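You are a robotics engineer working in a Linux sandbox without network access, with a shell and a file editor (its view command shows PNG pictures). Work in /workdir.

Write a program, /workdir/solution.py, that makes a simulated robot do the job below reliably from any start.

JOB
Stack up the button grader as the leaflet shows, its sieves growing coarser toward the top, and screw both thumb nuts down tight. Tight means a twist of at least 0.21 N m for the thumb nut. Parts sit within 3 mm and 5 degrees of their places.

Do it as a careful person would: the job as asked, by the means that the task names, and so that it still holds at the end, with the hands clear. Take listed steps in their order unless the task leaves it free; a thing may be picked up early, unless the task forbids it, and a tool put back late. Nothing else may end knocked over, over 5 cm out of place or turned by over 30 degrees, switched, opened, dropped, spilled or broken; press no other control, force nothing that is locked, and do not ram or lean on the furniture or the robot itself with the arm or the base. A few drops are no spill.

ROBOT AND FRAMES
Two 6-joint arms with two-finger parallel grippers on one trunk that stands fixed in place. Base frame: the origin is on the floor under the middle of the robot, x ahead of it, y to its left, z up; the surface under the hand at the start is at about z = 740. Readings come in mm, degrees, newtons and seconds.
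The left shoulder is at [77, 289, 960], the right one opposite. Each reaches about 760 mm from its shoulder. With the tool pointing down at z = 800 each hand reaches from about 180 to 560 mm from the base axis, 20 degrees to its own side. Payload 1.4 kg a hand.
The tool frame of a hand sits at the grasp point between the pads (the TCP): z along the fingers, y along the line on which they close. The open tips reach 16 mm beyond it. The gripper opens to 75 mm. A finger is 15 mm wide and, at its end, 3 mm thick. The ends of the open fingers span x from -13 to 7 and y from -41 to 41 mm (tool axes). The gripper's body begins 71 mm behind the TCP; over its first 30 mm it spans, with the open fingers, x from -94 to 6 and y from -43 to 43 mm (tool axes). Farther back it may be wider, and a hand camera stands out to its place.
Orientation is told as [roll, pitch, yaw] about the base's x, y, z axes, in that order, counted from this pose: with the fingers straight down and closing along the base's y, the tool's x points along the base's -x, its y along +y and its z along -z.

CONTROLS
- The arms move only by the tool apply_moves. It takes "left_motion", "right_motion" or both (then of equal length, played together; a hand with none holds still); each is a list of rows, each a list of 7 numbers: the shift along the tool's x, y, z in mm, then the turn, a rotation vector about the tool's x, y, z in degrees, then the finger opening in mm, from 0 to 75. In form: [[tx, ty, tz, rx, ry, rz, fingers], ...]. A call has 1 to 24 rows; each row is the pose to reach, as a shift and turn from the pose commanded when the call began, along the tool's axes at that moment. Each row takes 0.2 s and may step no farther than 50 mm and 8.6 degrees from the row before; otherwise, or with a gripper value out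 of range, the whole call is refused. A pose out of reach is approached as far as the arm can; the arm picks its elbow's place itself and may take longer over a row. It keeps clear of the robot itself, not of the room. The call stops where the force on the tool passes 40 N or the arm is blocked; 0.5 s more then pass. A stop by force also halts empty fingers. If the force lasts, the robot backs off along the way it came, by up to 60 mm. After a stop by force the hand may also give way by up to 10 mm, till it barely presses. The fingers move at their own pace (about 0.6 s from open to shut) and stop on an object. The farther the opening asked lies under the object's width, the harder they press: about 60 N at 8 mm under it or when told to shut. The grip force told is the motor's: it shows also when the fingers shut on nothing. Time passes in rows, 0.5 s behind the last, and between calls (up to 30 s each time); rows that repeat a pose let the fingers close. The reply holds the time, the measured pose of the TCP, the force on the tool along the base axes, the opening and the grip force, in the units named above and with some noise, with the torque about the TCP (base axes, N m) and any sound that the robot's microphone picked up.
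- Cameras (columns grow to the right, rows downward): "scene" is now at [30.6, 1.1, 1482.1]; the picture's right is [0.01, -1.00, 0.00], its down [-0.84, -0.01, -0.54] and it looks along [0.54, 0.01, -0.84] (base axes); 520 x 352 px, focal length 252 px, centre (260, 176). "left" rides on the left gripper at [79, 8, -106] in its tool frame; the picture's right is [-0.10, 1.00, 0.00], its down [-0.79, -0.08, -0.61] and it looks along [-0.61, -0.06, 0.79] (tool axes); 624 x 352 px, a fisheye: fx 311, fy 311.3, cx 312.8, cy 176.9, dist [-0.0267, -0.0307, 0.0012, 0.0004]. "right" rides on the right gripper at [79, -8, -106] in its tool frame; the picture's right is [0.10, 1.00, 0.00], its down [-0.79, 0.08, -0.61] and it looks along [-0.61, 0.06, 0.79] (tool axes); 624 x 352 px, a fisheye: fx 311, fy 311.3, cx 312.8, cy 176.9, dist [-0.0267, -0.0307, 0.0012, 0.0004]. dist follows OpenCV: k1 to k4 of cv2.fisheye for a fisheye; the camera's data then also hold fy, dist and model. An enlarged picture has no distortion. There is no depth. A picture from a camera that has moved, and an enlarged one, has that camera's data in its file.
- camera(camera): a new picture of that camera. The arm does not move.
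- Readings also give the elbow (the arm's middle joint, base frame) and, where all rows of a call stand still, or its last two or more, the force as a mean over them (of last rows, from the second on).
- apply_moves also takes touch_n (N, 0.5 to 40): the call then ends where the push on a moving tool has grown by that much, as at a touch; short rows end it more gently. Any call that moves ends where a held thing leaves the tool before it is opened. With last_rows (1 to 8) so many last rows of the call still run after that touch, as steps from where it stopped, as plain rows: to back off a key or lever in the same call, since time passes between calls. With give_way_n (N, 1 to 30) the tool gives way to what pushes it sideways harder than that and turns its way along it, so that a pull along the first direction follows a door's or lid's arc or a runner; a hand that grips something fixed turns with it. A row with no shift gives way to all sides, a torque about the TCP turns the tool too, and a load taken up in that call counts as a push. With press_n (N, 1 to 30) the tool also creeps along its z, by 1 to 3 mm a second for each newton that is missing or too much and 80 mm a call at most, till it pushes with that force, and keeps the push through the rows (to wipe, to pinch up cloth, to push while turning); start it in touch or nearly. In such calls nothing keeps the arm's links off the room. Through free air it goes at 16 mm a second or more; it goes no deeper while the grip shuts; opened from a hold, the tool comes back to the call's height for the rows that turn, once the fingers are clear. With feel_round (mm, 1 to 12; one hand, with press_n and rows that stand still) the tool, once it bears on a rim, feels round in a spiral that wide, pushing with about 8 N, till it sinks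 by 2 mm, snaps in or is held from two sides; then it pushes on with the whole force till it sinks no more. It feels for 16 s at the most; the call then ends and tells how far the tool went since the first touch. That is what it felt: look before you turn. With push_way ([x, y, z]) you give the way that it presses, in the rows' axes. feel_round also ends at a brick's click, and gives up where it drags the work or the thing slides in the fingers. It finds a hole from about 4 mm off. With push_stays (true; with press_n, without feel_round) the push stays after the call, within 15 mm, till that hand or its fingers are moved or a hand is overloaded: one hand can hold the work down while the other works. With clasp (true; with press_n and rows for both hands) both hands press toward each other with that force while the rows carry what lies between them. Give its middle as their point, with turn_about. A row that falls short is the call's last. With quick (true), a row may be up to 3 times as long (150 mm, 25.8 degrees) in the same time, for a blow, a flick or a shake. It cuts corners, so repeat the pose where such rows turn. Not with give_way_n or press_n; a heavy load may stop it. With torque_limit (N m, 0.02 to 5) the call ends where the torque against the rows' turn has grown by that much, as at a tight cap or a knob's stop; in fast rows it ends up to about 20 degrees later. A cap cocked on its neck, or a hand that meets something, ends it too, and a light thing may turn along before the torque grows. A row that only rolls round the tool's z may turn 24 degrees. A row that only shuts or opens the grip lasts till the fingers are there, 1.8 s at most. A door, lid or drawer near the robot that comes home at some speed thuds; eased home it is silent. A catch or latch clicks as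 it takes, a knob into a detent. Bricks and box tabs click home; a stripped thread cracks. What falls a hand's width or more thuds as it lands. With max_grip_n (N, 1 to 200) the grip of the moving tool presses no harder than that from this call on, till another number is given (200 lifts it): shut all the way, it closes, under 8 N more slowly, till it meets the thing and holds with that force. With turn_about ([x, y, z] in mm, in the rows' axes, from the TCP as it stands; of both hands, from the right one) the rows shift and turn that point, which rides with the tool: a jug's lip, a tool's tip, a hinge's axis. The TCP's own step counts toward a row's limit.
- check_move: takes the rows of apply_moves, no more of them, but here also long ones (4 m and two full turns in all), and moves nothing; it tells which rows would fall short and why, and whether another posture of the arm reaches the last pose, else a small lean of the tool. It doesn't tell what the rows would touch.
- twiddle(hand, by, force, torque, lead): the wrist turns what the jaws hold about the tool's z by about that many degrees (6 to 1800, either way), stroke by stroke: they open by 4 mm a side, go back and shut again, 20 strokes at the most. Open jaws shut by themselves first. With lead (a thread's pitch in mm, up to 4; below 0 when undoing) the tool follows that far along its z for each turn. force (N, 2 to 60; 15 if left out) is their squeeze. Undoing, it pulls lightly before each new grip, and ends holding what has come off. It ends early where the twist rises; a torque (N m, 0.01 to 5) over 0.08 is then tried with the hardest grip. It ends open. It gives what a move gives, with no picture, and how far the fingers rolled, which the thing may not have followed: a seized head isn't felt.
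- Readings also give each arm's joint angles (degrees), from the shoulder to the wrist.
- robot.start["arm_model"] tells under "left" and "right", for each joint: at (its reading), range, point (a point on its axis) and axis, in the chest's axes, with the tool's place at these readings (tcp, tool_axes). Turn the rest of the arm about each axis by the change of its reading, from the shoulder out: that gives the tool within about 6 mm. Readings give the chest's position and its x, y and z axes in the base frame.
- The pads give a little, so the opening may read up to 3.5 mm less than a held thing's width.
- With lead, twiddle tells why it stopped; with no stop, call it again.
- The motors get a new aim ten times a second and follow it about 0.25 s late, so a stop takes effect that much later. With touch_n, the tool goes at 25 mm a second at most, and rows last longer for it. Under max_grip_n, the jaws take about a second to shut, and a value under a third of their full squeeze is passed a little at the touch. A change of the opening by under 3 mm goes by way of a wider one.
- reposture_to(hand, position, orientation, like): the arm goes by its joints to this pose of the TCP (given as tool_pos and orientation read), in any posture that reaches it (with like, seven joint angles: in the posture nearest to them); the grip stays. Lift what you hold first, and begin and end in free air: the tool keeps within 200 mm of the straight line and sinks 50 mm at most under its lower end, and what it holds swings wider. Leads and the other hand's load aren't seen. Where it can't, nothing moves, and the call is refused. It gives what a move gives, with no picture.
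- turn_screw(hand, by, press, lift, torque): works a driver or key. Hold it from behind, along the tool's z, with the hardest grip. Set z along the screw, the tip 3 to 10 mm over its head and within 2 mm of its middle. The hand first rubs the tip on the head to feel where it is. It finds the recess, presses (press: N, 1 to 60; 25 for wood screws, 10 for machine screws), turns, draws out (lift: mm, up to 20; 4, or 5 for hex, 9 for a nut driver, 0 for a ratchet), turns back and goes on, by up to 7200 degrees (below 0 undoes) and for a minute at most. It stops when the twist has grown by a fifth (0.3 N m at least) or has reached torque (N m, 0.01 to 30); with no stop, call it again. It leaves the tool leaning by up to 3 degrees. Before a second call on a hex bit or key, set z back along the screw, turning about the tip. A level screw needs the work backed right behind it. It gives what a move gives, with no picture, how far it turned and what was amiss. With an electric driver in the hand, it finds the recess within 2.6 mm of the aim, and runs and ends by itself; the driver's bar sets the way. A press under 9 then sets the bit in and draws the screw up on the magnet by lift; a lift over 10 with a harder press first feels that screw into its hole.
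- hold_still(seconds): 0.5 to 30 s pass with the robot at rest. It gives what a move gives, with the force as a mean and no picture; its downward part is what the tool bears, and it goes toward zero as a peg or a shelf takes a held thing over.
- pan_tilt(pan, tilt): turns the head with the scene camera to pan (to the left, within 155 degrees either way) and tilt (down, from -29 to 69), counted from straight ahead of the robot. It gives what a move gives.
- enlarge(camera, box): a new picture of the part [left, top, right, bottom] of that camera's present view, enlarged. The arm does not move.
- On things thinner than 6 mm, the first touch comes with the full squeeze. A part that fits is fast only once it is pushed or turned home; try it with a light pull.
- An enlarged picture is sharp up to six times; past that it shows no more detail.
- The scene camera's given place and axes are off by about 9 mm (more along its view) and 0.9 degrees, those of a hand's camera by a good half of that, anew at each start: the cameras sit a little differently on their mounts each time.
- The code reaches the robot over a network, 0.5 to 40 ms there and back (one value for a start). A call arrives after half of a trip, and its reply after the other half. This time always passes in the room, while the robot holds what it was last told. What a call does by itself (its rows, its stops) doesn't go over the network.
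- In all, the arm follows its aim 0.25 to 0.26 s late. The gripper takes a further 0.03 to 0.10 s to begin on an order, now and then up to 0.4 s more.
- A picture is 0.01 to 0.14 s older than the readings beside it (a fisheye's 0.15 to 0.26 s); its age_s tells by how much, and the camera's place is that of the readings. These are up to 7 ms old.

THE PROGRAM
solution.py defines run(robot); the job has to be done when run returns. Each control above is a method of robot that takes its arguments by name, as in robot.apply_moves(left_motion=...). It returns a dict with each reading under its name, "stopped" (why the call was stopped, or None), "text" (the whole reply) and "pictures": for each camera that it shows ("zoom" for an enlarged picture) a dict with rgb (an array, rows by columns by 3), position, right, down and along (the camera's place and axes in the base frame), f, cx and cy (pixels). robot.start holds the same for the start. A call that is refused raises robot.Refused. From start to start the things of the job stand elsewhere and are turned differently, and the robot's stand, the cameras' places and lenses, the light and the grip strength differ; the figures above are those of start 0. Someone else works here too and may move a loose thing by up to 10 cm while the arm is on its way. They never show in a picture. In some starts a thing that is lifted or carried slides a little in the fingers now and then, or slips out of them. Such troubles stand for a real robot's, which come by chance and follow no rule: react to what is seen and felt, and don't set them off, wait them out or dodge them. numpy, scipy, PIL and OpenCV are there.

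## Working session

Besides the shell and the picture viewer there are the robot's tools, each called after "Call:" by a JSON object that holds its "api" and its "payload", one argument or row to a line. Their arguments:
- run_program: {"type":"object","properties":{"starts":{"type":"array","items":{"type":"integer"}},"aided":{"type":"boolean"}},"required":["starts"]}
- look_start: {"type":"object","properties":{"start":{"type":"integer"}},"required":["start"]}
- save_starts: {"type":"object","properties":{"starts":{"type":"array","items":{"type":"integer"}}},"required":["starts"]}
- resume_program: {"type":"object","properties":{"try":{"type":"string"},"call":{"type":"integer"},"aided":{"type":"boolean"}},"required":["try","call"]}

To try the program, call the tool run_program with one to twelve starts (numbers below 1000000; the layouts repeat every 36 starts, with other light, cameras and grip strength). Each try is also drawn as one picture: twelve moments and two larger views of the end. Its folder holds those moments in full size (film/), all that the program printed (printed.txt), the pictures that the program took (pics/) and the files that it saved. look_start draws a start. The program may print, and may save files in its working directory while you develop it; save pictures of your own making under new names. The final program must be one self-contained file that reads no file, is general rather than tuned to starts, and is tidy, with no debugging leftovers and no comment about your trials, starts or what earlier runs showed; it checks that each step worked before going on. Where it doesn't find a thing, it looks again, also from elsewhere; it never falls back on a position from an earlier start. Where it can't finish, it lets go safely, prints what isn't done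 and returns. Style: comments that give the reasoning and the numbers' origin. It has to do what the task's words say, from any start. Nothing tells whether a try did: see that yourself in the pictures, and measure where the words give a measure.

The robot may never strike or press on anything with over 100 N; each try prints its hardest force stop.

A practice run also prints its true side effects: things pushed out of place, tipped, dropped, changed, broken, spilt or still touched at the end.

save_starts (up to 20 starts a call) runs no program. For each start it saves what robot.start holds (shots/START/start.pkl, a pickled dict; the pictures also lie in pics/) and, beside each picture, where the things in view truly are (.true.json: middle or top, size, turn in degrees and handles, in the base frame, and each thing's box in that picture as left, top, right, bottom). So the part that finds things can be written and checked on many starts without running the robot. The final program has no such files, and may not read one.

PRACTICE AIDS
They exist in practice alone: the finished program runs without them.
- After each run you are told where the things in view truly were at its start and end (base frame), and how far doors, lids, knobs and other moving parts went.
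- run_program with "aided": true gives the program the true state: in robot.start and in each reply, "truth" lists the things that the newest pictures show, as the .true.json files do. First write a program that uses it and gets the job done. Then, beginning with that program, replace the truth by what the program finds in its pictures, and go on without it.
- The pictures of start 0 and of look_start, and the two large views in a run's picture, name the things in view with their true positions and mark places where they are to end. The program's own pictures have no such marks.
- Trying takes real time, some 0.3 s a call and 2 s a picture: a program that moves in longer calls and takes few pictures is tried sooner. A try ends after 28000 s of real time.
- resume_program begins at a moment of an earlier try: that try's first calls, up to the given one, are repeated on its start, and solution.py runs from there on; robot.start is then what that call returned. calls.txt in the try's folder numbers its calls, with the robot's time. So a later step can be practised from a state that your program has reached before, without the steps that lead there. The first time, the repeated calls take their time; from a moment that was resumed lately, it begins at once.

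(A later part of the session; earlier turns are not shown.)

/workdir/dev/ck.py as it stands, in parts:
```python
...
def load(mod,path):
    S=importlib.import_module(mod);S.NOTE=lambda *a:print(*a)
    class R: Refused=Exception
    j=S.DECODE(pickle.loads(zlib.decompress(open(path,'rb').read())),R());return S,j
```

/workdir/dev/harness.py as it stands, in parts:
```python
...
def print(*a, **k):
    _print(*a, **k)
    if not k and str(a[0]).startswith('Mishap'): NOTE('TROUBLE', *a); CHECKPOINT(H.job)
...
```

```bash
cd /workdir/dev; cat > play.py <<'E'
# mean size of the offset between neighbouring tiers, from whole-mm truth
import glob,pickle,numpy as np,sys
N=['grader base','catch pan','pink sieve','teal sieve','orange sieve','purple sieve','grader lid','clamp bar']
Z=[828,770,794,818,842,866,892,891]
D={i:[] for i in range(1,8)};E={i:[] for i in range(1,8)};big=[]
for f in sorted(sum([glob.glob(f'/workdir/runs/{p}_*/log.pkl') for p in sys.argv[1:]],[])):
    s,l=pickle.load(open(f,'rb'));last=None;n=0;top=(0,)
    for name,k,r in l:
        if isinstance(r,str): continue
        n+=1
        if not r.get('truth'): continue
        T={t['name']:np.array(t['centre']) for t in r['truth']}
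        if not all(x in T and abs(T[x][2]-z)<2 for x,z in zip(N,Z)): continue
        P=np.array([T[x][:2] for x in N]); last=P
        v=np.hypot(*(P[5]-P[0]))
        if v>top[0]: top=(v,n,(P[1:]-P[0]).astype(int).tolist())
    if last is None: continue
    for i in range(1,8): E[i].append(abs(last[i]-last[i-1 if i<7 else 0]).sum()*np.pi/4)
    big.append((top,f[14:-8]))
print({N[i]:round(np.mean(E[i]),2) for i in E},len(E[1]))
for b in sorted(big,key=lambda b:-b[0][0])[:10]: print(b)
E
python3 play.py 027 028 030 032 033 034; sed -n 1,254p src/45_room.py
```

```text
{'catch pan': np.float64(0.55), 'pink sieve': np.float64(0.69), 'teal sieve': np.float64(0.57), 'orange sieve': np.float64(0.69), 'purple sieve': np.float64(0.57), 'grader lid': np.float64(0.56), 'clamp bar': np.float64(0.56)} 63
((np.float64(3.605551275463989), 294, [[1, -1], [1, -2], [1, -2], [1, -2], [2, -3], [1, -2], [1, 0]]), '027_start40')
((np.float64(3.605551275463989), 747, [[0, -1], [1, -2], [1, -3], [1, -3], [2, -3], [1, -2], [0, -1]]), '027_start45')
((np.float64(3.1622776601683795), 698, [[0, 0], [0, 0], [-1, 0], [-2, 0], [-3, 1], [-2, 0], [-1, 0]]), '033_start160')
((np.float64(3.1622776601683795), 565, [[0, -1], [0, 0], [1, 0], [2, 1], [3, 1], [2, 0], [1, 0]]), '034_start148')
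((np.float64(2.8284271247461903), 280, [[0, -1], [0, 0], [1, 0], [2, 1], [2, 2], [2, 1], [1, 0]]), '027_start43')
((np.float64(2.8284271247461903), 485, [[0, 1], [1, 1], [1, 1], [2, 2], [2, 2], [1, 1], [0, 0]]), '027_start44')
((np.float64(2.8284271247461903), 640, [[-1, 0], [-2, 0], [-1, 0], [-1, -1], [-2, -2], [-1, -1], [0, -1]]), '032_start119')
((np.float64(2.23606797749979), 497, [[2, 0], [2, 1], [2, 1], [2, 2], [2, 1], [1, 0], [1, 0]]), '027_start39')
((np.float64(2.23606797749979), 330, [[1, 0], [2, 0], [3, 1], [3, 1], [2, 1], [2, 0], [1, 0]]), '027_start42')
((np.float64(2.23606797749979), 413, [[0, 0], [-1, 0], [-1, -1], [0, -1], [-1, -2], [0, -1], [0, -1]]), '027_start51')


# ---------------------------------------------------------------------------------- planning

HEADINGS = np.arange(-120, 121, 8.0)
PITCHES = (0, 10, 20, 28, 35, 41, 46, 50)   # by 57 degrees the hand camera meets the table
FOREIGN_HEIGHT = 75     # allowed for whatever lies beside the work; clothes stand 65 mm high
TIPS = 12               # so many balls of hand_balls are fingertips
# The robot keeps clear of the shelf that it stands on and of its arms' feet. These blocks cover
# the poses that check_move refuses, with 10 mm to spare for the errors of the readings.
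STAND = [block((0, 170), (-500, 500), (700, 854)), block((0, 125), (240, 360), (700, 960)),
         block((0, 125), (-360, -240), (700, 960))]

# A way to take or leave a part: `hold` is the tool's pose in the part's axes, `heading` the yaw
# of those axes. The hand comes down `rise` mm, and with each of them it moves out by `slant`.
Grip = namedtuple('Grip', 'cost arm hold heading rise slant')
NO_GRIP = Grip(np.inf, None, None, 0, 0, 0)


def cheapest(grips):
    return min(grips, key=lambda grip: grip.cost, default=NO_GRIP)


def hand_balls(opening, camera_side):
    """Balls (x, y, z, radius) that fill the hand, from the task's figures, pictures and touch."""
    def pair(x, y, z, radius):
        return [(x, side * (opening / 2 + y), z, radius) for side in (1, -1)]
    fingers = [(3.5, 1.5, 13, 3), (-3, 1.5, 11, 3), (2, 3, -2, 4), (-8, 3, -2, 4),
               (1, 5, -16, 5.5), (-14, 4, -16, 5.5), (-2, 9, -33, 9), (-22, 7, -33, 9),
               (-5, 13, -55, 13), (-28, 10, -55, 13), (-45, 8, -60, 10)]
    plate = [(x, y, -86, 17) for x in (-78, -55, -32, -9) for y in (-27, 0, 27)]
    wrist = [(-88, 0, -77, 8), (-44, 0, -125, 36), (-44, 0, -168, 45)]
    camera = [(86, 18 * camera_side, -120, 16), (86, -2 * camera_side, -120, 16),
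              (80, 8 * camera_side, -108, 12), (50, 4 * camera_side, -125, 14), (15, 0, -130, 14)]
    return np.array([ball for finger in fingers for ball in pair(*finger)] + plate + wrist + camera)


def load_balls(shape, in_hand):
    """Balls along the outside of a held part, in tool axes."""
    if shape is BAR:
        centres, radius = [(x, y, 6) for x in np.linspace(-77, 77, 13) for y in (-10, 10)], 7
    elif shape.radius > 20:
        centres, radius = [(45 * math.cos(a), 45 * math.sin(a), z)
                           for a in np.radians(range(0, 360, 15)) for z in (6, 25)], 6
    else:
        centres, radius = [(0, 0, shape.height / 2)], shape.radius
    return np.c_[carry(in_hand, centres), [radius] * len(centres)]


def placed(tools, balls):
    return balls_at(carry(tools, balls[:, :3]), balls[:, 3])


def hold_pose(handling, pitch, side=1):
    """The tool's pose in a part's axes. The middle of the pads lies at x = 1.5."""
    axes = aimed(0, pitch)
    return pose([0, side * handling.aside, handling.height] - axes @ [1.5, 0, handling.depth], axes)


def opening_for(handling, hold):
    """Fingers that come down askew have to be wider apart."""
    return handling.width + handling.play + handling.width * abs(hold[0, 1])


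def holds(shape, rough):
    """All the holds on a part, each with a cost: leaning fingers meet more and see less.

    A fallen part is turned up by leaning the hand from 50 degrees one way to 40 the other way.
    Rough holds are only good for bringing a part closer: the bar is taken askew, a fallen part
    from either end, anything else by the very fingertips and as high up as may be.
    """
    handling = shape.handling
    found = [((pitch / 45) ** 2, hold_pose(handling, pitch, side))
             for pitch in PITCHES for side in ((1, -1) if handling.aside else (1,))]
    if isinstance(shape, Fallen):
        found = found + [(cost, spin(180) @ hold) for cost, hold in found] if rough else found[-1:]
    elif rough and shape is BAR:
        found += [(2 + abs(askew) / 8, spin(askew) @ hold_pose(handling, pitch))
                  for askew in (12, -12, 21, -21, 30, -30) for pitch in (41, 48)]
    elif rough and not handling.aside:
        tips = handling._replace(depth=13, height=handling.height + 2)
        found += [(pitch / 4 - 10, hold_pose(tips, pitch)) for pitch in (50, 53, 56)]
    return found


def eased(hold):
    """On the table a part may be let go a little askew, since the hand can lean only so far."""
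    pitch = -math.degrees(math.asin(hold[2, 0]))
    return hold @ pose(axes=turn([0, pitch - np.clip(pitch, -36, 56), 0]))


def faced(place, headings):
    """A level part's pose at that place, for each heading."""
    return np.array([pose(place[:3, 3]) @ spin(heading) for heading in headings])


def backed(tools, rise, slant):
    """Where the hand is on its way to a goal, at some height. The last 30 mm are upright."""
    return pose(-slant * max(0, rise - 30)) @ raised(tools, rise)


class Room:
    """Knows what is in a hand's way, and chooses grips and routes that keep clear of it."""

    def __init__(self, parts, arms):
        self.parts, self.arms, self.base = parts, arms, parts[0]
        self.foreign = np.full(GRID.shape[:2], 999.0)
        self.floor = np.ones(GRID.shape[:2], bool)
        self.shunned = []       # arms and their goals, where a mishap has happened

    def map(self, eyes):
        """All that is neither wood nor a part is foreign, save the drop in front of the table."""
        ours = np.any([footprint(part, spread=True) < 12 for part in self.parts if part.known], 0)
        other = cv2.morphologyEx(np.uint8(~eyes.clear & ~ours), cv2.MORPH_OPEN, np.ones((9, 9)))
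        wood = cv2.morphologyEx(np.uint8(eyes.table & (eyes.clear | ours)), cv2.MORPH_OPEN,
                                np.ones((15, 15)))
        front = np.median(wood.argmax(0)[wood.any(0)]).astype(int)
        self.floor = eyes.table & (other == 0)
        self.floor[:front], other[:front + 10] = False, 0
        self.foreign = CELL * cv2.distanceTransform(1 - other, cv2.DIST_L2, 5)

    def gaps(self, balls, skip=(), table=True):
        """The room that the tightest ball has to the table, the robot's stand and the parts."""
        centres, radii = balls[..., :3], balls[..., 3]
        gaps = centres[..., 2] - TABLE if table else np.full(radii.shape, 999.0)
        near = centres[..., 0] < 200 + radii
        for solid in STAND:
            gaps[near] = np.minimum(gaps[near], solid.distance(centres[near]))
        for part in self.parts:
            if part.known and part not in skip and not isinstance(part.parent, Gripper):
                local = carry(inverse(part.pose()), centres)
                near = ((length(local[..., :2]) < part.shape.radius + radii + 30)
                        & (local[..., 2] < part.shape.height + radii + 30))
                for solid in part.shape.solids:
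                    gaps[near] = np.minimum(gaps[near], solid.distance(local[near]))
        return (gaps - radii).min(-1)

    def foreign_gaps(self, balls):
        above = balls[..., 2] - TABLE
        if not self.base.known:     # its rods may stand anywhere
            return (above - ROD_TOP - balls[..., 3]).min(-1)
        cell = ((balls[..., :2] - GRID[0, 0]) / CELL).clip(0, np.subtract(GRID.shape[:2], 1))
        beside = self.foreign[cell[..., 0].astype(int), cell[..., 1].astype(int)]
        return (np.maximum(beside, above - FOREIGN_HEIGHT) - balls[..., 3]).min(-1)

    def costs(self, arm, tools, opening, touched, rise, slant=0, load=np.zeros((0, 4))):
        """How awkward each pose is to reach from `rise` above; infinite if it cannot be done.

        The fingertips and the load are meant to come close to the table and the `touched` parts.
        """
        angles = arm.angles_for(tools)
        costs = arm.chain.strain(angles)
        fine = np.isfinite(costs)
        if fine.any():
            tools, balls, steps = tools[fine], hand_balls(opening, arm.side), int(rise / 12) + 2
            column = np.array([backed(tools, lift, slant) for lift in np.linspace(0, rise, steps)])
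            top = arm.angles_for(column[-1])
            tips = self.gaps(placed(column, np.r_[balls[:TIPS], load]), touched, table=False).min(0)
            hand = placed(column, balls[TIPS:])
            forearm = arm.forearm(np.linspace(angles[fine], np.nan_to_num(top), steps))
            body = np.minimum(self.gaps(hand), self.gaps(forearm)).min(0)
            risk = (2 * np.exp(-tips.clip(0) / 3) + 4 * np.exp(-body.clip(0) / 6)
                    + 1.5 * (self.foreign_gaps(hand[0]) < 5) + arm.chain.strain(top) / 3)
            for goal in (goal for culprit, goal in self.shunned if culprit is arm):
                risk += 1.5 * np.exp(-(gap(tools, goal) ** 2 / loose(40, 20) ** 2).sum(1))
            costs[fine] += np.where((tips > 0.5) & (body > 2), risk, np.inf)
        return costs

    def best_end(self, arm, part, hold, place):
        """The cheapest way to have a part in some hold at a place, to take it or to leave it.

        Near the rods the hand has to come down past them; where the arm cannot reach that high
        above the place, it may come in slantwise from its shoulder.
        """
        handling, low = part.shape.handling, on_table(place)
        headings = yaw_of(place) + np.array(part.shape.faces) if part.shape.faces else HEADINGS
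        backward = hold[2, 0] > 0.2     # then the wrist hangs far out over the table
        near = length(place[:2, 3] - self.base.pose()[:2, 3]) < (350 if backward else 150)
        rise = max(TABLE + ROD_TOP + 25 - place[2, 3] if near else 0, 60 if low else 0)
        touched = [part] + [other for other in self.parts if other.parent is self.base and not low]
        tools, best = faced(place, headings) @ hold, NO_GRIP
        for slope in (0, 0.3, 0.6) if low else (0,):
            if best.cost > 1.5:
                slant = slope * arm.outward(place)
                load = load_balls(part.shape, inverse(hold))[:None if slope else 0]
                costs = slope + self.costs(arm, tools, opening_for(handling, hold), touched,
                                           rise, slant, load)
                best = cheapest([best, Grip(costs.min(), arm, hold, headings[costs.argmin()],
                                            rise, slant)])
        return best

    def best_grip(self, part, places, rough=False):
        """The cheapest grip that has a part at all these places, as it is at the first."""
        best = NO_GRIP
        for (cost, hold), arm in itertools.product(holds(part.shape, rough), self.arms):
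            for place in places[::-1]:
                if cost < best.cost:
                    grip = self.best_end(arm, part, hold, place)
                    cost += grip.cost
            if cost < best.cost:
                best = grip._replace(cost=cost)
        return best

    def best_sweep(self, place):
        """The grip on a nut that can swing farthest about its rod, and the two ends of the swing.

        Up there the camera is clear of the table, so the fingers may lean further than usual.
        """
        best, ends, handling = NO_GRIP, None, NUT.handling
        for arm, pitch in itertools.product(self.arms, (*PITCHES, 56, 62)):
            hold, opening = hold_pose(handling, pitch), handling.width + handling.play
            costs = self.costs(arm, faced(place, HEADINGS) @ hold, opening, self.parts, 6)
            low = high = middle = costs.argmin()
            while low > 0 and costs[low - 1] < 2:
                low -= 1
            while high + 1 < len(costs) and costs[high + 1] < 2:
                high += 1
            cost = 10 / max(high - low, 1e-9) + (pitch / 80) ** 2
            if cost < min(best.cost, 9):
                cost += self.costs(arm, faced(place, HEADINGS[[middle]]) @ hold, opening,
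                                   self.parts, 30)[0]
                if cost < best.cost:
                    best = Grip(cost, arm, hold, HEADINGS[middle], 30, 0)
                    ends = HEADINGS[[low, high]]
        return best, ends

    def route(self, arm, goal, margin=14.0):
        """Poses on the joints' straight way to a goal, the shoulder lifted to keep the margin.

        It is lifted no more than that, so that a part that slips out has less far to fall.
        """
        start, end = arm.links.angles(), arm.angles_for([goal])[0]
        if not np.isfinite(end).all():
            raise OutOfReach(f"a pose is out of the {arm.name} arm's reach")
        balls = hand_balls(max(arm.opening, arm.width), arm.side)
        if arm.held:
            balls = np.r_[balls, load_balls(arm.held.shape, arm.held.value)]
        count = int(abs((end - start) / [2.2, 3, 3, 5, 5, 7]).max()) + 2    # some 20 mm a step
        path, lifts, shoulder = np.linspace(start, end, count), np.arange(30.0), np.eye(6)[1]
        column = path - lifts[:, None, None] * shoulder
        column = np.concatenate([placed(arm.poses_for(column), balls), arm.forearm(column)], -2)
        room = np.minimum(self.gaps(column), self.foreign_gaps(column))
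        room[:, [0, -1]] = margin       # the two ends are given
        need = ((room < margin) * (lifts[:, None] + 1)).max(0)
        # Rise a step early, and then by 3 degrees, some 25 mm, a step at most.
        apart = abs(np.arange(count)[:, None] - np.arange(count))
        need = (need - 3 * (apart - 1).clip(0)).max(1).clip(0)
        path = arm.poses_for(np.maximum(path - need[:, None] * shoulder, arm.chain.limits[0] + 2))
        way = np.array([arm.pose(), *line_between(arm.pose(), path[0], 20), *path[1:-1],
                        *line_between(path[-2], path[-1], 20), *line_between(path[-1], goal, 20)])
        room = self.gaps(placed(way, balls))
        if room.min() < min(room[0], room[-1], 5) - 3:
            raise Trouble(f'the {arm.name} hand finds no clear way')
        return way[1:]
```

```bash
cd /workdir/dev; cat > phases.py <<'E'
# offset of the purple sieve from the base at: bar seated, nut 1 set, nut 2 set, before tightening, end
import glob,pickle,numpy as np,sys,re
for f in sorted(sum([glob.glob(f'/workdir/runs/{p}_*/log.pkl') for p in sys.argv[1:]],[])):
    s,l=pickle.load(open(f,'rb'));R=[r for _,_,r in l if not isinstance(r,str)]
    L=open(f.replace('log.pkl','notes.txt')).read().split('\n')
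    num=lambda x:int(x[1:].split()[0])
    marks=[num(x) for x in L if 'SEATED clamp' in x or 'SEATED thumb' in x]
    ck=[num(x) for x in L if 'CHECKPOINT' in x]
    if len(marks)<3: continue
    out=[]
    for m in marks+[ck[-2],len(R)]:
        for r in R[:m][::-1]:
            T={t['name']:np.array(t['centre'][:2]) for t in r.get('truth') or []}
            if 'purple sieve' in T and 'grader base' in T: out.append(f"{m}:{(T['purple sieve']-T['grader base']).astype(int)}");break
    print(f[14:-8],*out)
E
python3 phases.py 033 034; sed -n 120,200p harness.py; cat resume.sh; cat src/20_belief.py | sed -n 1,80p
```

```text
033_start117 409:[ 1 -1] 504:[1 0] 651:[1 0] 616:[1 0] 959:[1 0]
033_start144 341:[1 0] 450:[-1  0] 601:[0 0] 563:[0 0] 861:[-1  0]
033_start147 309:[1 0] 416:[1 0] 566:[1 0] 528:[1 0] 858:[1 0]
033_start149 307:[0 1] 405:[0 0] 540:[-1  0] 510:[-1  0] 734:[-1  1]
033_start151 294:[ 1 -1] 396:[ 1 -1] 531:[ 0 -1] 500:[ 1 -1] 793:[ 0 -1]
033_start153 382:[ 0 -1] 489:[ 0 -1] 702:[0 0] 636:[0 0] 1015:[0 0]
033_start155 341:[1 1] 440:[0 0] 589:[0 1] 558:[0 1] 863:[0 0]
033_start156 284:[0 0] 392:[0 0] 562:[-1  0] 511:[-1  0] 792:[0 0]
033_start158 297:[ 0 -1] 393:[ 0 -1] 536:[0 0] 501:[0 0] 794:[-1 -1]
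033_start160 293:[-1  0] 403:[-2  1] 551:[-1  2] 518:[-2  1] 786:[-2  1]
033_start161 346:[ 0 -1] 450:[ 1 -1] 591:[1 0] 556:[1 0] 843:[ 1 -1]
033_start163 321:[0 0] 421:[ 0 -1] 590:[-1 -1] 525:[ 0 -1] 879:[-1 -1]
034_start144 309:[1 1] 414:[0 1] 562:[0 1] 526:[0 1] 844:[0 1]
034_start145 308:[0 1] 409:[0 1] 545:[0 1] 512:[0 1] 763:[0 1]
034_start146 324:[0 0] 427:[0 0] 573:[0 0] 538:[1 0] 843:[-1  0]
034_start148 316:[1 0] 424:[1 0] 572:[3 1] 536:[ 2 -1] 890:[3 1]
034_start150 377:[0 0] 482:[-1  1] 633:[-1  1] 600:[-1  1] 845:[-2  1]
034_start152 306:[0 0] 414:[0 0] 555:[0 1] 520:[-1  0] 789:[-1  0]
034_start153 381:[ 0 -1] 480:[0 0] 628:[-1  1] 592:[-1  0] 949:[-1  1]
034_start154 320:[-1  0] 435:[-1  0] 590:[-1  1] 557:[-1  0] 815:[-1  1]
034_start157 410:[0 1] 516:[0 0] 678:[-2  0] 640:[-1  0] 1020:[-2  0]
034_start159 328:[-1  0] 435:[-1 -1] 591:[-2  0] 557:[-2  0] 857:[-2  0]
def WRAP(cls, name, before=None, after=None):
    f = getattr(cls, name)
    def g(self, *a, **k):
        if before: before(self, *a, **k)
        r = f(self, *a, **k)
        if after: after(self, r, *a, **k)
        return r
    setattr(cls, name, g)
def GRIP(g): return (round(float(g.cost), 2), g.arm.name, round(tilt_of(g.hold @ pose(axes=DOWN))), float(g.heading), round(float(g.rise)), g.slant) if g.arm else None
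_print = print
def print(*a, **k):
    _print(*a, **k)
    if not k and str(a[0]).startswith('Mishap'): NOTE('TROUBLE', *a); CHECKPOINT(H.job)
_fits_near = Eyes.fits_near
def fits_near(self, part, place, sight):
    fits = list(_fits_near(self, part, place, sight)); NOTE('settle', part.name, place[:2, 3], LIES(fits)); return fits
Eyes.fits_near = fits_near
_stroke = Wrench.stroke
def stroke(self, *a):
    for m in _stroke(self, *a): NOTE('  turn', self.heading, m, NUTS()); yield m
Wrench.stroke = stroke
WRAP(Arm, 'land', after=lambda s, r, goal, *a: NOTE('    landed', gap(s.pose(), goal)))
WRAP(Arm, 'take', after=lambda s, r, n, *a: NOTE('gripped', n, s.width, s.reply[s.name + '_grip_force']))
WRAP(Seating, 'ease', after=lambda s, r, aside, up: NOTE('down', up, r, s.miss(), s.arm.reply[s.arm.name + '_wrist_force']))
WRAP(Planner, 'hardship', after=lambda s, r, site: NOTE('hardship', site[:2, 3], r))
WRAP(Planner, 'relay', after=lambda s, r, p, *a: NOTE('relay', p.name, GRIP(r[0]), r[2], r[0].arm and (r[1][:2, 3], yaw_of(r[1]))))
WRAP(Room, 'best_sweep', after=lambda s, r, p: sys._getframe(2).f_code.co_name == 'reach' and NOTE('SWEEP', GRIP(r[0]), r[1]))
WRAP(Job, 'search', after=lambda s, r, *a: (NOTE('search: missing', [p.name for p in s.parts if not p.known]), TRUTH(s), LOST(s)))
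WRAP(Job, 'calibrate', after=lambda s, r, *a: TRUTH(s))
WRAP(Job, 'look', after=lambda s, r, arm, *ps: (NOTE('look', sys._getframe(2).f_code.co_name, SEEN(r), getattr(H, 'seating', None) and arm.held is H.seating.part and H.seating.miss()), TRUTH(s, [s.base, *ps])))
WRAP(Seating, '__init__', after=lambda s, r, *a: setattr(H, 'seating', s))
WRAP(Job, 'pick', before=lambda s, p, g: NOTE('PICK', p.name, GRIP(g)))
WRAP(Job, 'release', before=lambda s, arm, *a: NOTE('release', arm.held.name))
WRAP(Job, 'set_in', after=lambda s, r, *a: NOTE('SEATED', H.seating.part.name, H.seating.miss(), OFFSETS(s)))
WRAP(Job, 'drag', before=lambda s, *a: NOTE('DRAG', *a))
WRAP(Job, 'watch', after=lambda s, r, w: NOTE('watch', s.clearance(w.nut)))
WRAP(Job, 'wring', after=lambda s, r, w, *a: NOTE('TWIST', w.nut in s.tight, np.median(s.idle[s.nuts.index(w.nut)] or [0]), s.clearance(w.nut)))
_init, _persist = Job.__init__, Job.persist
def init(self, robot):
    H.job = self
    if not RESUME: return _init(self, robot)
    job = JOB(robot); vars(self).update(vars(job))
def persist(self, step, *a):
    n = step.__name__
    if RESUME and (n in ('begin', 'calibrate') or (n == 'prepare' and self.stack[0].seated) or (n == 'fit' and a[0].seated) or (n == 'run_down' and self.clearance(a[0]) <= 1)): return
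    if n in ('prepare', 'fit', 'tighten'): CHECKPOINT(self)
    return _persist(self, step, *a)
Job.__init__, Job.persist = init, persist
_run = run
def run(robot):
    t0 = time.process_time()
    try: _run(Spy(robot))
    except Exception: NOTE(traceback.format_exc()); print(traceback.format_exc()[-600:])
    finally:
        NOTE('cpu', time.process_time() - t0, 'pictures', H.pic)
        if H.dir == '.': pickle.dump((robot.start, H.log), open('log.pkl', 'wb'))
#!/bin/sh
# usage: resume.sh runs/X/ck_N.bin [extra]
cd /workdir; dev/build.sh $2; echo "RESUME = '$(base64 -w0 $1)'" >> solution.py


# -------------------------------------------------------------------------------- the filter

class Belief:
    """Everything that is only roughly known, with one covariance over all its errors."""

    def __init__(self):
        self.items, self.cov = [], np.zeros((0, 0))

    def enrol(self, item, sigma):
        item.slots = slice(len(self.cov), len(self.cov) + len(sigma))
        self.cov = block_diag(self.cov, np.diag(np.square(sigma)))
        self.items.append(item)

    def save(self):
        return [item.value for item in self.items], self.cov.copy()

    def restore(self, saved, error=None):
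        """Go back to a saved belief, corrected by error if one is given."""
        self.cov = saved[1].copy()
        for item, value in zip(self.items, saved[0]):
            item.value = value if error is None else item.corrected(value, error[item.slots])


class Frame:
    """A pose relative to a parent; its error is a small move in its own axes."""

    def __init__(self, belief, parent, value, sigma):
        self.belief, self.parent, self.value = belief, parent, value
        belief.enrol(self, sigma)

    @staticmethod
    def corrected(value, error):
        return value @ nudge(error)

    def pose(self):
        return self.value if self.parent is None else self.parent.pose() @ self.value

    def jacobian(self):
        """How all errors of the belief move this frame."""
        if self.parent is None:
            result = np.zeros((6, len(self.belief.cov)))
        else:
            result = transfer(self.value) @ self.parent.jacobian()
        result[:, self.slots] += np.eye(6)
        return result

    def loosen(self, sigma, keep=1.0):
        """Become less sure by sigma, keeping only a share of the present error."""
        cov = self.belief.cov
        cov[self.slots] *= keep
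        cov[:, self.slots] *= keep
        cov[self.slots, self.slots] += np.diag(np.square(sigma))

    def put(self, parent, value, sigma):
        self.parent, self.value = parent, value
        self.loosen(sigma, keep=0.0)


def loose(shift, angle):
    return np.array([shift] * 3 + [angle] * 3, float)


def sliding(shift, angle):
    """The doubt about a thing that stands flat on something."""
    return np.array([shift, shift, 0.05, 0.03, 0.03, angle])


class Part(Frame):
    """A piece of the grader. Its parent is nothing (on the table), a hand or the base."""

    def __init__(self, belief, name, shape, level=0.0):
        super().__init__(belief, None, np.eye(4), np.zeros(6))
        self.name, self.shape, self.level = name, shape, level
        self.known = self.seated = self.maybe_fallen = self.dismissed = False
```

```bash
cd /workdir/dev; grep -n "def \|^class \|^[A-Z_]* *[,=]" src/30_eyes.py; sed -n '/def absorb/,/def map_table/p' src/30_eyes.py | head -150
```

```text
9:PAINTS = {'pink': [((0.42, 0.38), (0.8, 0.78), 0.16, -1.4, 0.4)],
20:GOOD_FIT = 0.5      # share of an outline on edges: true fits give about 0.85, false ones 0.3
21:FIRM_FIT = 0.68     # the same after a search among all edges, which lifts false ones to 0.55
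22:SIZE_DOUBT = 0.35   # by so much a blurred rim may seem too wide or too narrow
23:SLIDE = np.array([2.5, 0.4, 2.5, 0.8, 3, 0.8])      # between the pads, a part moves along them
24:NUDGE = sliding(1.5, 1.0)                           # so far the work on it may shift the base
27:CELL = 2.0
28:GRID = np.stack(np.meshgrid(np.arange(160, 800, CELL), np.arange(-540, 540, CELL),
32:def camera_pose(picture):
37:def sample(layer, pixels, blend=cv2.INTER_LINEAR, border=cv2.BORDER_REPLICATE):
42:class Camera(Frame):
43:    def __init__(self, belief, name, picture, parent, value, sigma):
49:    def box(self, points):
65:class Sight:
68:    def __init__(self, picture, camera):
80:    def find_wood(tones):
90:    def painted(self, colour):
103:    def pixels(self, local):
106:    def from_above(self, colour, height):
113:class Outline:
116:    def __init__(self, sight, thing, scene):
147:    def hidden(points, eye, other, into):
156:    def scan(self, reach):
167:    def likeliest_move(self, sigma):
176:        def merit(moves):
186:    def search(self, reach):
204:    def score(self):
222:    def paint(self):
227:    def contrast(self, reach):
239:    def relief(self):
243:    def knob(self):
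253:class Eyes:
256:    def __init__(self, robot, belief, parts):
261:    def shoot(self, camera, points):
266:    def around(parts, margin):
270:    def outlines(self, sight, things):
275:    def doubt(self, sight, outlines):
290:    def absorb(self, sight, things, guess=None):
341:    def recover(self, sight, part):
351:    def follow(self, sight, line, sigma):
366:    def regain(self, sight, grader):
380:    def study(self, sight, wanted=(), calibrated=True):
412:    def map_table(self, sights):
424:    def stencil(part, yaw):
433:    def candidates(self, part, sights):
438:        def layer(colour, z):
441:        def weighed(picture, stencil):
469:    def fits_near(self, part, place, sight):
487:    def settle(self, part, views):
502:    def dismiss(self, part):
507:    def find(self, part, sights):
520:def box_about(shape, margin):
525:def footprint(part, place=None, points=GRID, spread=False):
    def absorb(self, sight, things, guess=None):
        """An iterated Kalman update by the things' edges; gives each thing's score.

        With a guess at the first thing's error, only the edges close to that guess count.
        """
        belief, unsure = self.belief, 1.0
        saved, error = belief.save(), np.zeros(len(self.belief.cov))
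        if guess is not None:
            error[things[0].slots], unsure = guess, 0.0
            belief.restore(saved, error)
        for round_ in range(10):
            outlines = [line for line in self.outlines(sight, things) if len(line.pixels)]
            if not outlines:
                belief.restore(saved)
                return dict.fromkeys(things, 0.0)
            link, spread = self.doubt(sight, outlines)
            slopes = block_diag(*(line.slopes for line in outlines))
            owner = np.repeat(np.arange(len(outlines)), [len(line.pixels) for line in outlines])
            blur = np.sqrt(((slopes @ spread) * slopes).sum(1))
            blur = np.array([np.quantile(blur[owner == k], 0.9) for k in range(len(outlines))])
            fine = np.array([line.fine for line in outlines])
            reach = np.maximum(fine, np.clip(3 * blur, 3, 30) * unsure).round()
            if unsure == 1 and round_ == 0 and blur.min() > 5:
                # Too unsure to tell edges apart: first slide all outlines together.
                cells = int(min(3.5 * blur.max(), 160) / 4)
                total = sum(line.contrast(cells) for line in outlines)
                slide = 4 * (np.array(np.unravel_index(total.argmax(), total.shape))[::-1] - cells)
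                offsets = np.concatenate([line.normals @ slide for line in outlines])
                trust, reach = np.ones(len(offsets)), np.full(len(outlines), 200.0)
            else:
                for line, far in zip(outlines, reach):
                    line.search(far)
                offsets = np.concatenate([line.offsets for line in outlines])
                trust = np.concatenate([line.trust for line in outlines])
                unsure *= 0.64
            prior, moves = -link @ error, np.zeros(len(spread))
            for narrow in (1.2, 0.6, 0.36, 0.24, 0.2):      # outliers count less and less
                miss = (offsets - slopes @ moves) / np.maximum(0.8, narrow * reach[owner])
                weight = trust / (1 + miss ** 2) ** 2 / np.clip(0.15 * reach[owner], 0.5, 8) ** 2
                facts = slopes.T @ (weight[:, None] * slopes)
                blend = np.linalg.inv(np.eye(len(spread)) + facts @ spread)
                pull = blend @ (slopes.T @ (weight * offsets) - facts @ prior)
                moves = prior + spread @ pull
            error = saved[1] @ link.T @ pull
            belief.restore(saved, error)
            if round_ >= 2 and (reach == fine).all() and abs(slopes @ moves).mean() < 0.3:
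                break
        cov = belief.cov - belief.cov @ link.T @ blend @ facts @ link @ belief.cov
        belief.cov = (cov + cov.T) / 2
        return {line.thing: line.score() for line in self.outlines(sight, things)}

    def recover(self, sight, part):
        """Fit a part afresh that is not quite where it should be; keep the fit if it is good."""
        saved = self.belief.save()
        for shift, angle in ((3, 3), (12, 8)):
            part.loosen(sliding(shift, angle) if part.parent is None else loose(shift / 2, angle))
            if self.absorb(sight, [part])[part] >= FIRM_FIT:
                return True
            self.belief.restore(saved)
        return False

    def follow(self, sight, line, sigma):
        """Fit a part that may have moved by about sigma, by edges alone, as metal mirrors."""
        part, saved, fits = line.thing, self.belief.save(), []
        for size in (1, 0.5, 2):
            move, gain = line.likeliest_move(size * sigma)
            part.loosen(sigma / 20 + abs(move) * (gain > 0.1))
            fits.append((self.absorb(sight, [part], move)[part], self.belief.save()))
            self.belief.restore(saved)
            if fits[-1][0] > 0.85:
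                break
        score, fit = max(fits, key=lambda fit: fit[0])
        if score >= FIRM_FIT:
            self.belief.restore(fit)
        return score >= FIRM_FIT

    def regain(self, sight, grader):
        """Doubt the places of base and hand as far as it takes to fit the grader as a whole.

        It may have been pushed, and at full stretch an arm strays from its model by some 5 mm.
        """
        saved = self.belief.save()
        for shift in (0, 3, 8):
            self.base.loosen(sliding(shift, shift / 2))
            sight.camera.parent.loosen(loose(shift, shift / 5))
            doubted, scores = self.belief.save(), self.absorb(sight, grader)
            if np.mean(list(scores.values())) >= (FIRM_FIT if shift else GOOD_FIT):
                return self.belief.restore(doubted)
            self.belief.restore(saved)

    def study(self, sight, wanted=(), calibrated=True):
        """Fit all that a picture should show well enough; tells for each part if it fitted.

        The base's bare rods alone will do to fit it, but only where the camera's place is known.
        """
        found, shown = {}, {}
        for line in self.outlines(sight, [part for part in self.parts if part.known]):
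            part, enough = line.thing, line.border.sum() >= 10
            if part is self.base and calibrated and len(line.pixels) >= 30:
                found[part] = self.follow(sight, line, NUDGE)
            if enough and line.held:
                found[part] = self.follow(sight, line, SLIDE)
            elif enough and (line.in_view > 0.2 or part in wanted) and not found.get(part):
                shown[part] = line
        grader = [part for part in self.parts if part is self.base or part.seated]
        if set(grader) & set(wanted) and set(grader) & set(shown) and not found.get(self.base):
            self.regain(sight, [part for part in grader if part in shown])
        things, saved = list(shown), self.belief.save()
        scores = self.absorb(sight, things)
        fitted = [thing for thing in things if scores[thing] >= GOOD_FIT]
        if len(fitted) < len(things):
            self.belief.restore(saved)
            self.absorb(sight, fitted)
        for part, line in shown.items():
            found[part] = part in fitted
            if not (found[part] or part.seated) and (part in wanted or line.in_view > 0.6):
                found[part] = self.recover(sight, part)
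                if not found[part] and part.parent is None and line.in_view > 0.6:
                    line.search(3)
                    part.known = line.paint() > 0.3     # else it has gone
        return found

    def map_table(self, sights):
```

```bash
cd /workdir/dev; grep -n -B7 "TROUBLE" ../runs/034_start157/notes.txt | grep -v "err\|joints" | cut -c1-160 | head -40; grep -n -B7 "TROUBLE" ../runs/033_start117/notes.txt | grep -v "err\|joints" | cut -c1-160 | head -10; sed -n 113,252p src/30_eyes.py
```

```text
76-[76 126s] DRAG 67.0 [-35   0   0]
77-[80 149s]   fit p37.1 left f=313 base=0.58
78-[80 149s]   fit p37.2 left f=313 base=0.58
79-[80 149s]   fit p37.3 left f=313 base=0.59
80-[80 149s]   fit p37.4 left f=313 purp=0.67
81-[80 149s] look look_at_grader base! purp None
83:[80 149s] TROUBLE Mishap: the base is not where it was seen.
--
93-[91 160s] DRAG 67.0 [-35   0   0]
94-[95 184s]   fit p45.1 right f=313 base=0.66
95-[95 184s]   fit p45.2 right f=313 base=0.67
96-[95 184s]   fit p45.3 right f=313 base=0.66
97-[95 184s]   fit p45.4 right f=313 pink=0.83
98-[95 184s] look look_at_grader base! pink None
100:[95 184s] TROUBLE Mishap: the base is not where it was seen.
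156-[118 190s] DRAG 67.0 [-35   0   0]
157-[125 209s]   fit p49.1 left f=313 base=0.46
158-[125 209s]   fit p49.2 left f=313 base=0.26
159-[125 209s]   fit p49.3 left f=313 base=0.30
160-[125 209s]   fit p49.4 left f=313 
161-[125 209s] look look_at_grader base! None
163:[125 209s] TROUBLE Mishap: the base is not where it was seen.
class Outline:
    """Where a picture should show a thing's edges, and how they move with the thing."""

    def __init__(self, sight, thing, scene):
        self.sight, self.thing, shape = sight, thing, thing.shape
        self.held = isinstance(thing.parent, Gripper)
        place = thing.pose()
        self.seen = inverse(sight.camera.pose()) @ place
        eye = inverse(self.seen)[:3, 3]
        self.scale = sight.focal / length(eye)                  # pixels to the mm
        self.fine = max(2, round(0.7 * self.scale))             # flutes and bevels are that big
        points, ways = shape.edges(eye, max(9 / self.scale, 1.0))
        rays = eye - points
        side = unit(np.cross(ways, rays))
        outward = (pierced(shape.painted, points - 0.3 * side, rays, -9, 9, 0).astype(int)
                   - pierced(shape.painted, points + 0.3 * side, rays, -9, 9, 0))
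        side[outward < 0] *= -1
        local = carry(self.seen, points)
        pixels = sight.pixels(local)
        keep = (local[:, 2] > 30) & ((pixels > 3) & (pixels < sight.size - 4)).all(1)
        keep &= ~pierced(shape.solids, points, rays, 0, 1, 0.25)
        for other, other_place in scene:
            if other is not thing and keep.any():
                keep[keep] = ~self.hidden(points[keep], eye, other, inverse(other_place) @ place)
        self.border = outward[keep] != 0                        # paint on one side only
        self.in_view = self.border.sum() / max(1, (outward != 0).sum())
        across = (side[keep] @ self.seen[:3, :3].T)[:, :2]
        self.pixels, self.normals = pixels[keep], unit(across)
        gain = sight.focal / (local[keep, 2] * length(across))
        # Columns: the thing's six moves, then a swelling of its border by glare and blur.
        self.slopes = np.c_[gain[:, None] * side[keep],
                            gain[:, None] * np.radians(np.cross(points, side))[keep], self.border]

    @staticmethod
    def hidden(points, eye, other, into):
        points, eye = carry(into, points), carry(into, [eye])[0]
        rays, shape = eye - points, other.shape
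        if isinstance(other, Part):
            if not Tube(0, shape.radius, 0, shape.height).pierced(points, rays, 0, 1, 0).any():
                return np.zeros(len(points), bool)
            return pierced(shape.solids, points, rays, 0, 1, 0.25)
        return pierced(shape.solids, points, rays, 0, 1, -1.5)  # fingers are known less well

    def scan(self, reach):
        """Across each point in half pixels: the steps, the paint, the slope and its peaks."""
        steps = np.arange(-reach - 3, reach + 3.01, 0.5)
        lines = self.pixels[:, None] + steps[:, None] * self.normals[:, None]
        tones = sample(self.sight.image, lines, cv2.INTER_CUBIC)
        slope = length(tones[:, 7:-3] - tones[:, 3:-7]) / 2
        middle = slope[:, 1:-1]
        peak = (middle >= slope[:, :-2]) & (middle > slope[:, 2:]) & (middle > 1.5)
        return (steps[6:-6], sample(self.sight.painted(self.thing.shape.colour), lines), slope,
                peak * middle / (middle + 5))

    def likeliest_move(self, sigma):
        """The move that brings most points onto edges of any colour, and what share it gains.

        Random moves are tried, then ever smaller changes to the best of them.
        """
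        steps, _, _, peaks = self.scan(50)
        near = np.max([np.roll(peaks, k, 1) * math.exp(-(k / self.fine / 1.5) ** 2)
                       for k in range(-3 * self.fine, 3 * self.fine + 1)], axis=0)

        def merit(moves):
            index = (2 * (moves @ self.slopes[:, :6].T - steps[0])).round().clip(0, len(steps) - 1)
            return (near[np.arange(len(near)), index.astype(int)].mean(1)
                    - 0.004 * ((moves / sigma) ** 2).sum(1))
        dice, best = np.random.default_rng(0), np.zeros((30, 6))
        for share in (1, 0.4, 0.2, 0.1, 0.05):
            moves = np.r_[best, best.repeat(100, 0) + share * sigma * dice.normal(size=(3000, 6))]
            best = moves[np.argsort(-merit(moves))[:30]]
        return best[0], -np.diff(merit(best[0] * [[1], [0]]))[0]

    def search(self, reach):
        """Find the picture's edge near each point: its offset and how much to trust it.

        From far off only a step out of the thing's paint counts; from close by any edge does.
        """
        steps, paint, slope, peaks = self.scan(reach)
        step_out = np.clip(paint[:, 1:-11] - paint[:, 11:-1], 0, 1)
        close = reach <= self.fine + 1
        strength = peaks * np.where(self.border[:, None] & (not self.held),
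                                    step_out + 0.15 * close, 0.4 * close)
        rows = np.arange(len(peaks))
        best = (strength * np.exp(-(steps / reach) ** 2)).argmax(1)
        before, top, after = (slope[rows, best + k] for k in range(3))
        self.trust = strength[rows, best]
        self.offsets = steps[best] + np.clip(
            0.25 * (before - after) / np.minimum(before - 2 * top + after, -1e-6), -0.5, 0.5)
        self.inside = paint[:, :paint.shape[1] // 2].max(1)

    def score(self):
        """The share of the outline that lies on edges; less if the paint inside is wrong.

        A bar that has been pushed lengthwise still fits with its long sides. So the share is
        taken for that shift of the thing which the edges vouch for least.
        """
        if len(self.pixels) < 10:
            return 0.0
        self.search(self.fine)
        hit = (self.trust > 0) & (abs(self.offsets) < 0.7 * self.fine)
        if self.held:
            return hit.mean()
        weights = np.where(self.border, 1, 0.55)            # inner edges are often too faint
        shifts = self.slopes[:, :2] * weights[:, None]
        floor = 0.02 * (shifts ** 2).sum() * np.eye(2)      # a shift that hardly shows is no loss
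        share = eigvalsh((shifts.T * hit) @ shifts + hit.mean() * floor, shifts.T @ shifts + floor)
        return min(share[0], self.paint() + 0.3)

    def paint(self):
        """After a search: the share of the border that has the right paint inside."""
        telling = self.border.sum() >= max(10, len(self.border) / 5)
        return (self.inside[self.border] > 0.25).mean() if telling else 1.0

    def contrast(self, reach):
        """For every shift of up to reach quarter-size pixels: paint inside less paint outside."""
        small = cv2.resize(self.sight.painted(self.thing.shape.colour), None, fx=0.25, fy=0.25,
                           interpolation=cv2.INTER_AREA)
        small = np.pad(small, reach + 4, mode='edge')
        total = np.zeros((2 * reach + 1,) * 2)
        for sign in (1, -1):
            spots = (self.pixels - sign * 7 * self.normals)[self.border]
            for x, y in ((spots + 0.5) // 4 + 4).astype(int):
                total += sign * small[y:y + 2 * reach + 1, x:x + 2 * reach + 1]
        return total

    def relief(self):
        """The share of the border with the paint inside and not outside; less if most is hidden."""
        return self.contrast(0).sum() / max(1, self.border.sum()) * min(1, 2 * self.in_view - 0.5)

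    def knob(self):
        """How much darker a lid's middle is than its disc: about 1, and 0 for the pan."""
        spots = [(0, 0, 26), (30, 0, 10), (-30, 0, 10), (0, 30, 10), (0, -30, 10)]
        light = sample(self.sight.tone, self.sight.pixels(carry(self.seen, spots))[None])[0, :, 2]
        return np.median(light[1:]) - light[0]


Fit = namedtuple('Fit', 'score shape belief')
```

```bash
cd /workdir/dev; python3 - <<'E'
import cv2,numpy as np
ims=[cv2.resize(cv2.imread(f),(480,480)) for f in ('../runs/034_start157/fit/37.1.jpg','../runs/034_start157/fit/45.1.jpg','../runs/033_start117/fit/49.1.jpg')]
cv2.imwrite('../pics/a.png',np.hstack(ims))
E
```

```text
(no output)
```

View /workdir/pics/a.png

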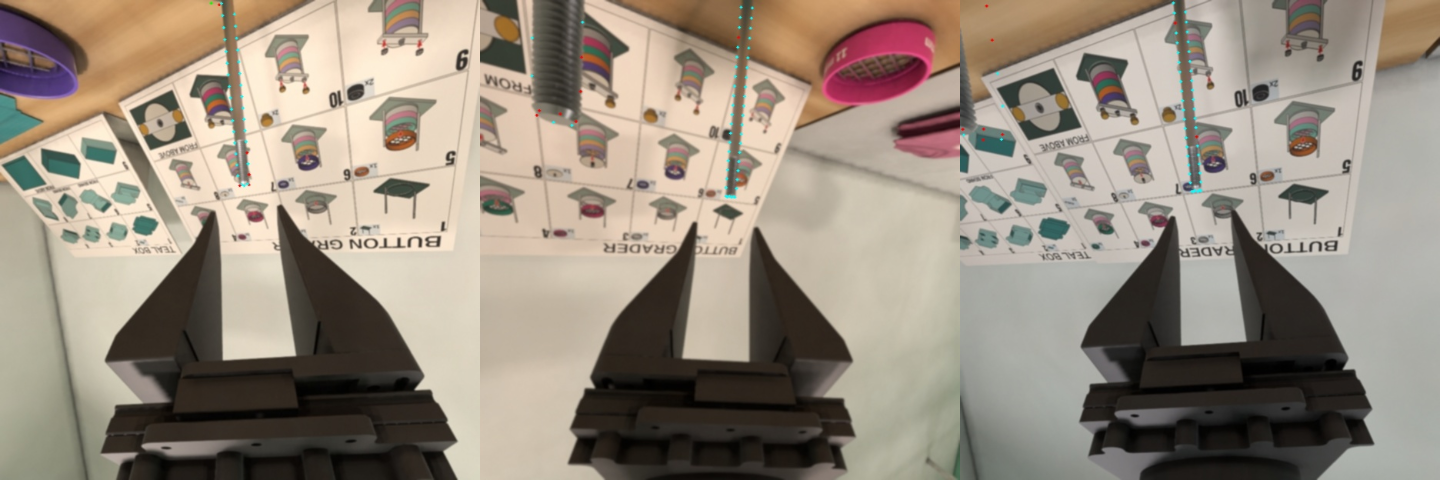

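```bash
cd /workdir; for f in runs/03[2-4]_*/notes.txt; do grep -q DRAG $f && echo "$(basename $(dirname $f)) $(awk '/DRAG/{d=1;s=""} d&&/fit p.*base=/{match($0,/base=[0-9.]*/); s=s" "substr($0,RSTART+5,4)} d&&/look look_at_grader/{printf "[%s] ", s; d=0}' $f)"; done; sed -n 1,140p dev/src/47_plan.py | sed -n '/def rod_grip/,/def best_drag/p'
```

```text
032_start114 
032_start117 
032_start119 
033_start117 [ 0.46 0.26 0.30] [ 0.84 1.00] 
033_start153 [ 0.71 0.26 0.67] 
033_start155 [ 0.98] 
034_start150 [ 0.80 0.80 0.80] 
034_start153 [ 0.82 0.82 0.88] 
034_start157 [ 0.84 0.83 0.85] [ 0.58 0.58 0.59] [ 0.66 0.67 0.66] [ 0.86] 
    def rod_grip(self, rod, step):
        """The best grip on a rod, with room for the hand all along a drag."""
        grips, foot, handling = [], self.base.pose() @ pose([rod, 0, 0]), BASE.handling
        for arm, pitch in itertools.product(self.room.arms, (41, 46, 52, 58)):
            hold, opening = hold_pose(handling, pitch), handling.width + handling.play
            tools = faced(foot, HEADINGS) @ hold
            slant = 0.6 * arm.outward(foot)
            costs = self.room.costs(arm, tools, opening, [self.base], 105, slant)
            for share in (0.3, 0.6, 1):
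                with self.rehearsal(dragged(self.base.pose(), rod, share * step), self.stack[0]):
                    costs += self.room.costs(arm, pose(share * step) @ tools, opening,
                                             [self.base], 0) / 3
            grips.append(Grip(costs.min(), arm, hold, HEADINGS[costs.argmin()], 105, slant))
        return cheapest(grips)

    def in_the_way(self, sites):
        """The loose parts that the base would come close to at any of these sites."""
        room = np.min([footprint(self.base, site) for site in sites], axis=0)
        return [part for part in self.stack
                if part.known and part.parent is None and (room[footprint(part) < 0] < 12).any()]

    def best_drag(self):
```

```bash
cd /workdir/dev; cat t_regain.py; cat replay.py | head -50; cat build.sh
```

```text
# replay a 033 run with its own code; at each study, try the new regain on the side
import sys,pickle,os,importlib,numpy as np,cv2
S=importlib.import_module('sol033');run=sys.argv[1];d='/workdir/runs/'+run
class Done(BaseException): pass
class Fake:
    class Refused(Exception): pass
    def __init__(s,d): s.start,s.log=pickle.load(open(d+'/log.pkl','rb'));s.i=0
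    def __getattr__(s,name):
        def f(**k):
            if s.i>=len(s.log) or s.log[s.i][0]!=name: print('replay ends at',s.i,name); raise Done()
            r=s.log[s.i][2];s.i+=1
            if isinstance(r,str): raise s.Refused(r)
            return r
        return f
S.H.dir='/tmp/rp'+run;os.makedirs(S.H.dir,exist_ok=True);drawn=S.Eyes.absorb;S.Eyes.absorb=S._absorb;S.CHECKPOINT=lambda j:0;S._print=lambda *a,**k:0
_st=S.Eyes.study;cnt=[0,0]
def rel(j,arm):   # error of the base as the hand sees it needs truth of the hand; use the held part instead
    T={}
    if not arm.held: return None
    def err(p):
        c=S.carry(p.pose(),[[0,0,p.shape.height/2]])[0];ts=[t for t in S.H.truth if t['name']==S.TN.get(p.name,p.name)]
        return c-min(ts,key=lambda t:S.length(c-t['centre']))['centre'] if ts else np.nan*c
    return np.round(err(arm.held)-err(j.base),1)
def study(self,sight,wanted=()):
    base=self.parts[0];j=S.H.job
    if S.H.n>60 and sight.camera.parent is not None:
        start=self.belief.save();found={};shown={};arm=j.arms[sight.camera.name=='right']
        for line in self.outlines(sight,[p for p in self.parts if p.known]):
            part,enough=line.thing,line.border.sum()>=10
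            if part is base and len(line.pixels)>=30: found[part]=self.follow(sight,line,S.NUDGE)
            if enough and line.held: found[part]=self.follow(sight,line,S.SLIDE)
            elif enough and (line.in_view>0.2 or part in wanted) and not found.get(part): shown[part]=line
        grader=[p for p in shown if p is base or p.seated];cnt[0]+=1
        if grader and not found.get(base):
            saved=self.belief.save();out=[];r0=rel(j,arm);b0=S.inverse(arm.pose())@base.pose();cnt[1]+=1
            for shift in (0,3,8):
                base.loosen(S.sliding(shift,shift/2));sight.camera.parent.loosen(S.loose(shift,shift/5))
                sc=self.absorb(sight,grader);m=np.mean(list(sc.values()));out.append(round(m,2))
                if m>=(S.FIRM_FIT if shift else S.GOOD_FIT):
                    if shift:
                        g=S.gap(b0@S.pose([0,0,grader[-1].level]),S.inverse(arm.pose())@base.pose()@S.pose([0,0,grader[-1].level]))
                        print(run,S.H.n,'p',S.H.pic,'ACCEPT',out,[p.name[:4] for p in grader],[len(shown[p].pixels) for p in grader],'move',g.round(1),'err',r0,'->',rel(j,arm),flush=True)
                    break
                self.belief.restore(saved)
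            else: print(run,S.H.n,'p',S.H.pic,'fail',out,[p.name[:4] for p in grader],[len(shown[p].pixels) for p in grader],'err',r0,flush=True)
        self.belief.restore(start)
    return _st(self,sight,wanted)
S.Eyes.study=study
try: S.run(Fake(d))
except Done: pass
print(run,'looks',cnt)
import sys,pickle,os,shutil
sys.path.insert(0,'/workdir')
import solution as S
class Done(BaseException): pass
class Fake:
    class Refused(Exception): pass
    def __init__(s,d): s.start,s.log=pickle.load(open(d+'/log.pkl','rb'));s.i=0
    def __getattr__(s,name):
        def f(**k):
            if s.i>=len(s.log) or s.log[s.i][0]!=name: print('replay ends at',s.i,name); raise Done()
            r=s.log[s.i][2];s.i+=1
            if isinstance(r,str): raise s.Refused(r)
            return r
        return f
if __name__=='__main__':
    S.H.dir='/workdir/pics/replay';shutil.rmtree(S.H.dir,ignore_errors=True);os.makedirs(S.H.dir)
    try: S.run(Fake(sys.argv[1]))
    except Done: pass
#!/bin/sh
cd /workdir; cat dev/src/*.py > dev/core.py
if [ "$1" = final ]; then cp dev/core.py solution.py; else cat dev/core.py dev/harness.py $1 > solution.py; fi
python3 -c "import ast;ast.parse(open('/workdir/solution.py').read())" && wc -l solution.py
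```

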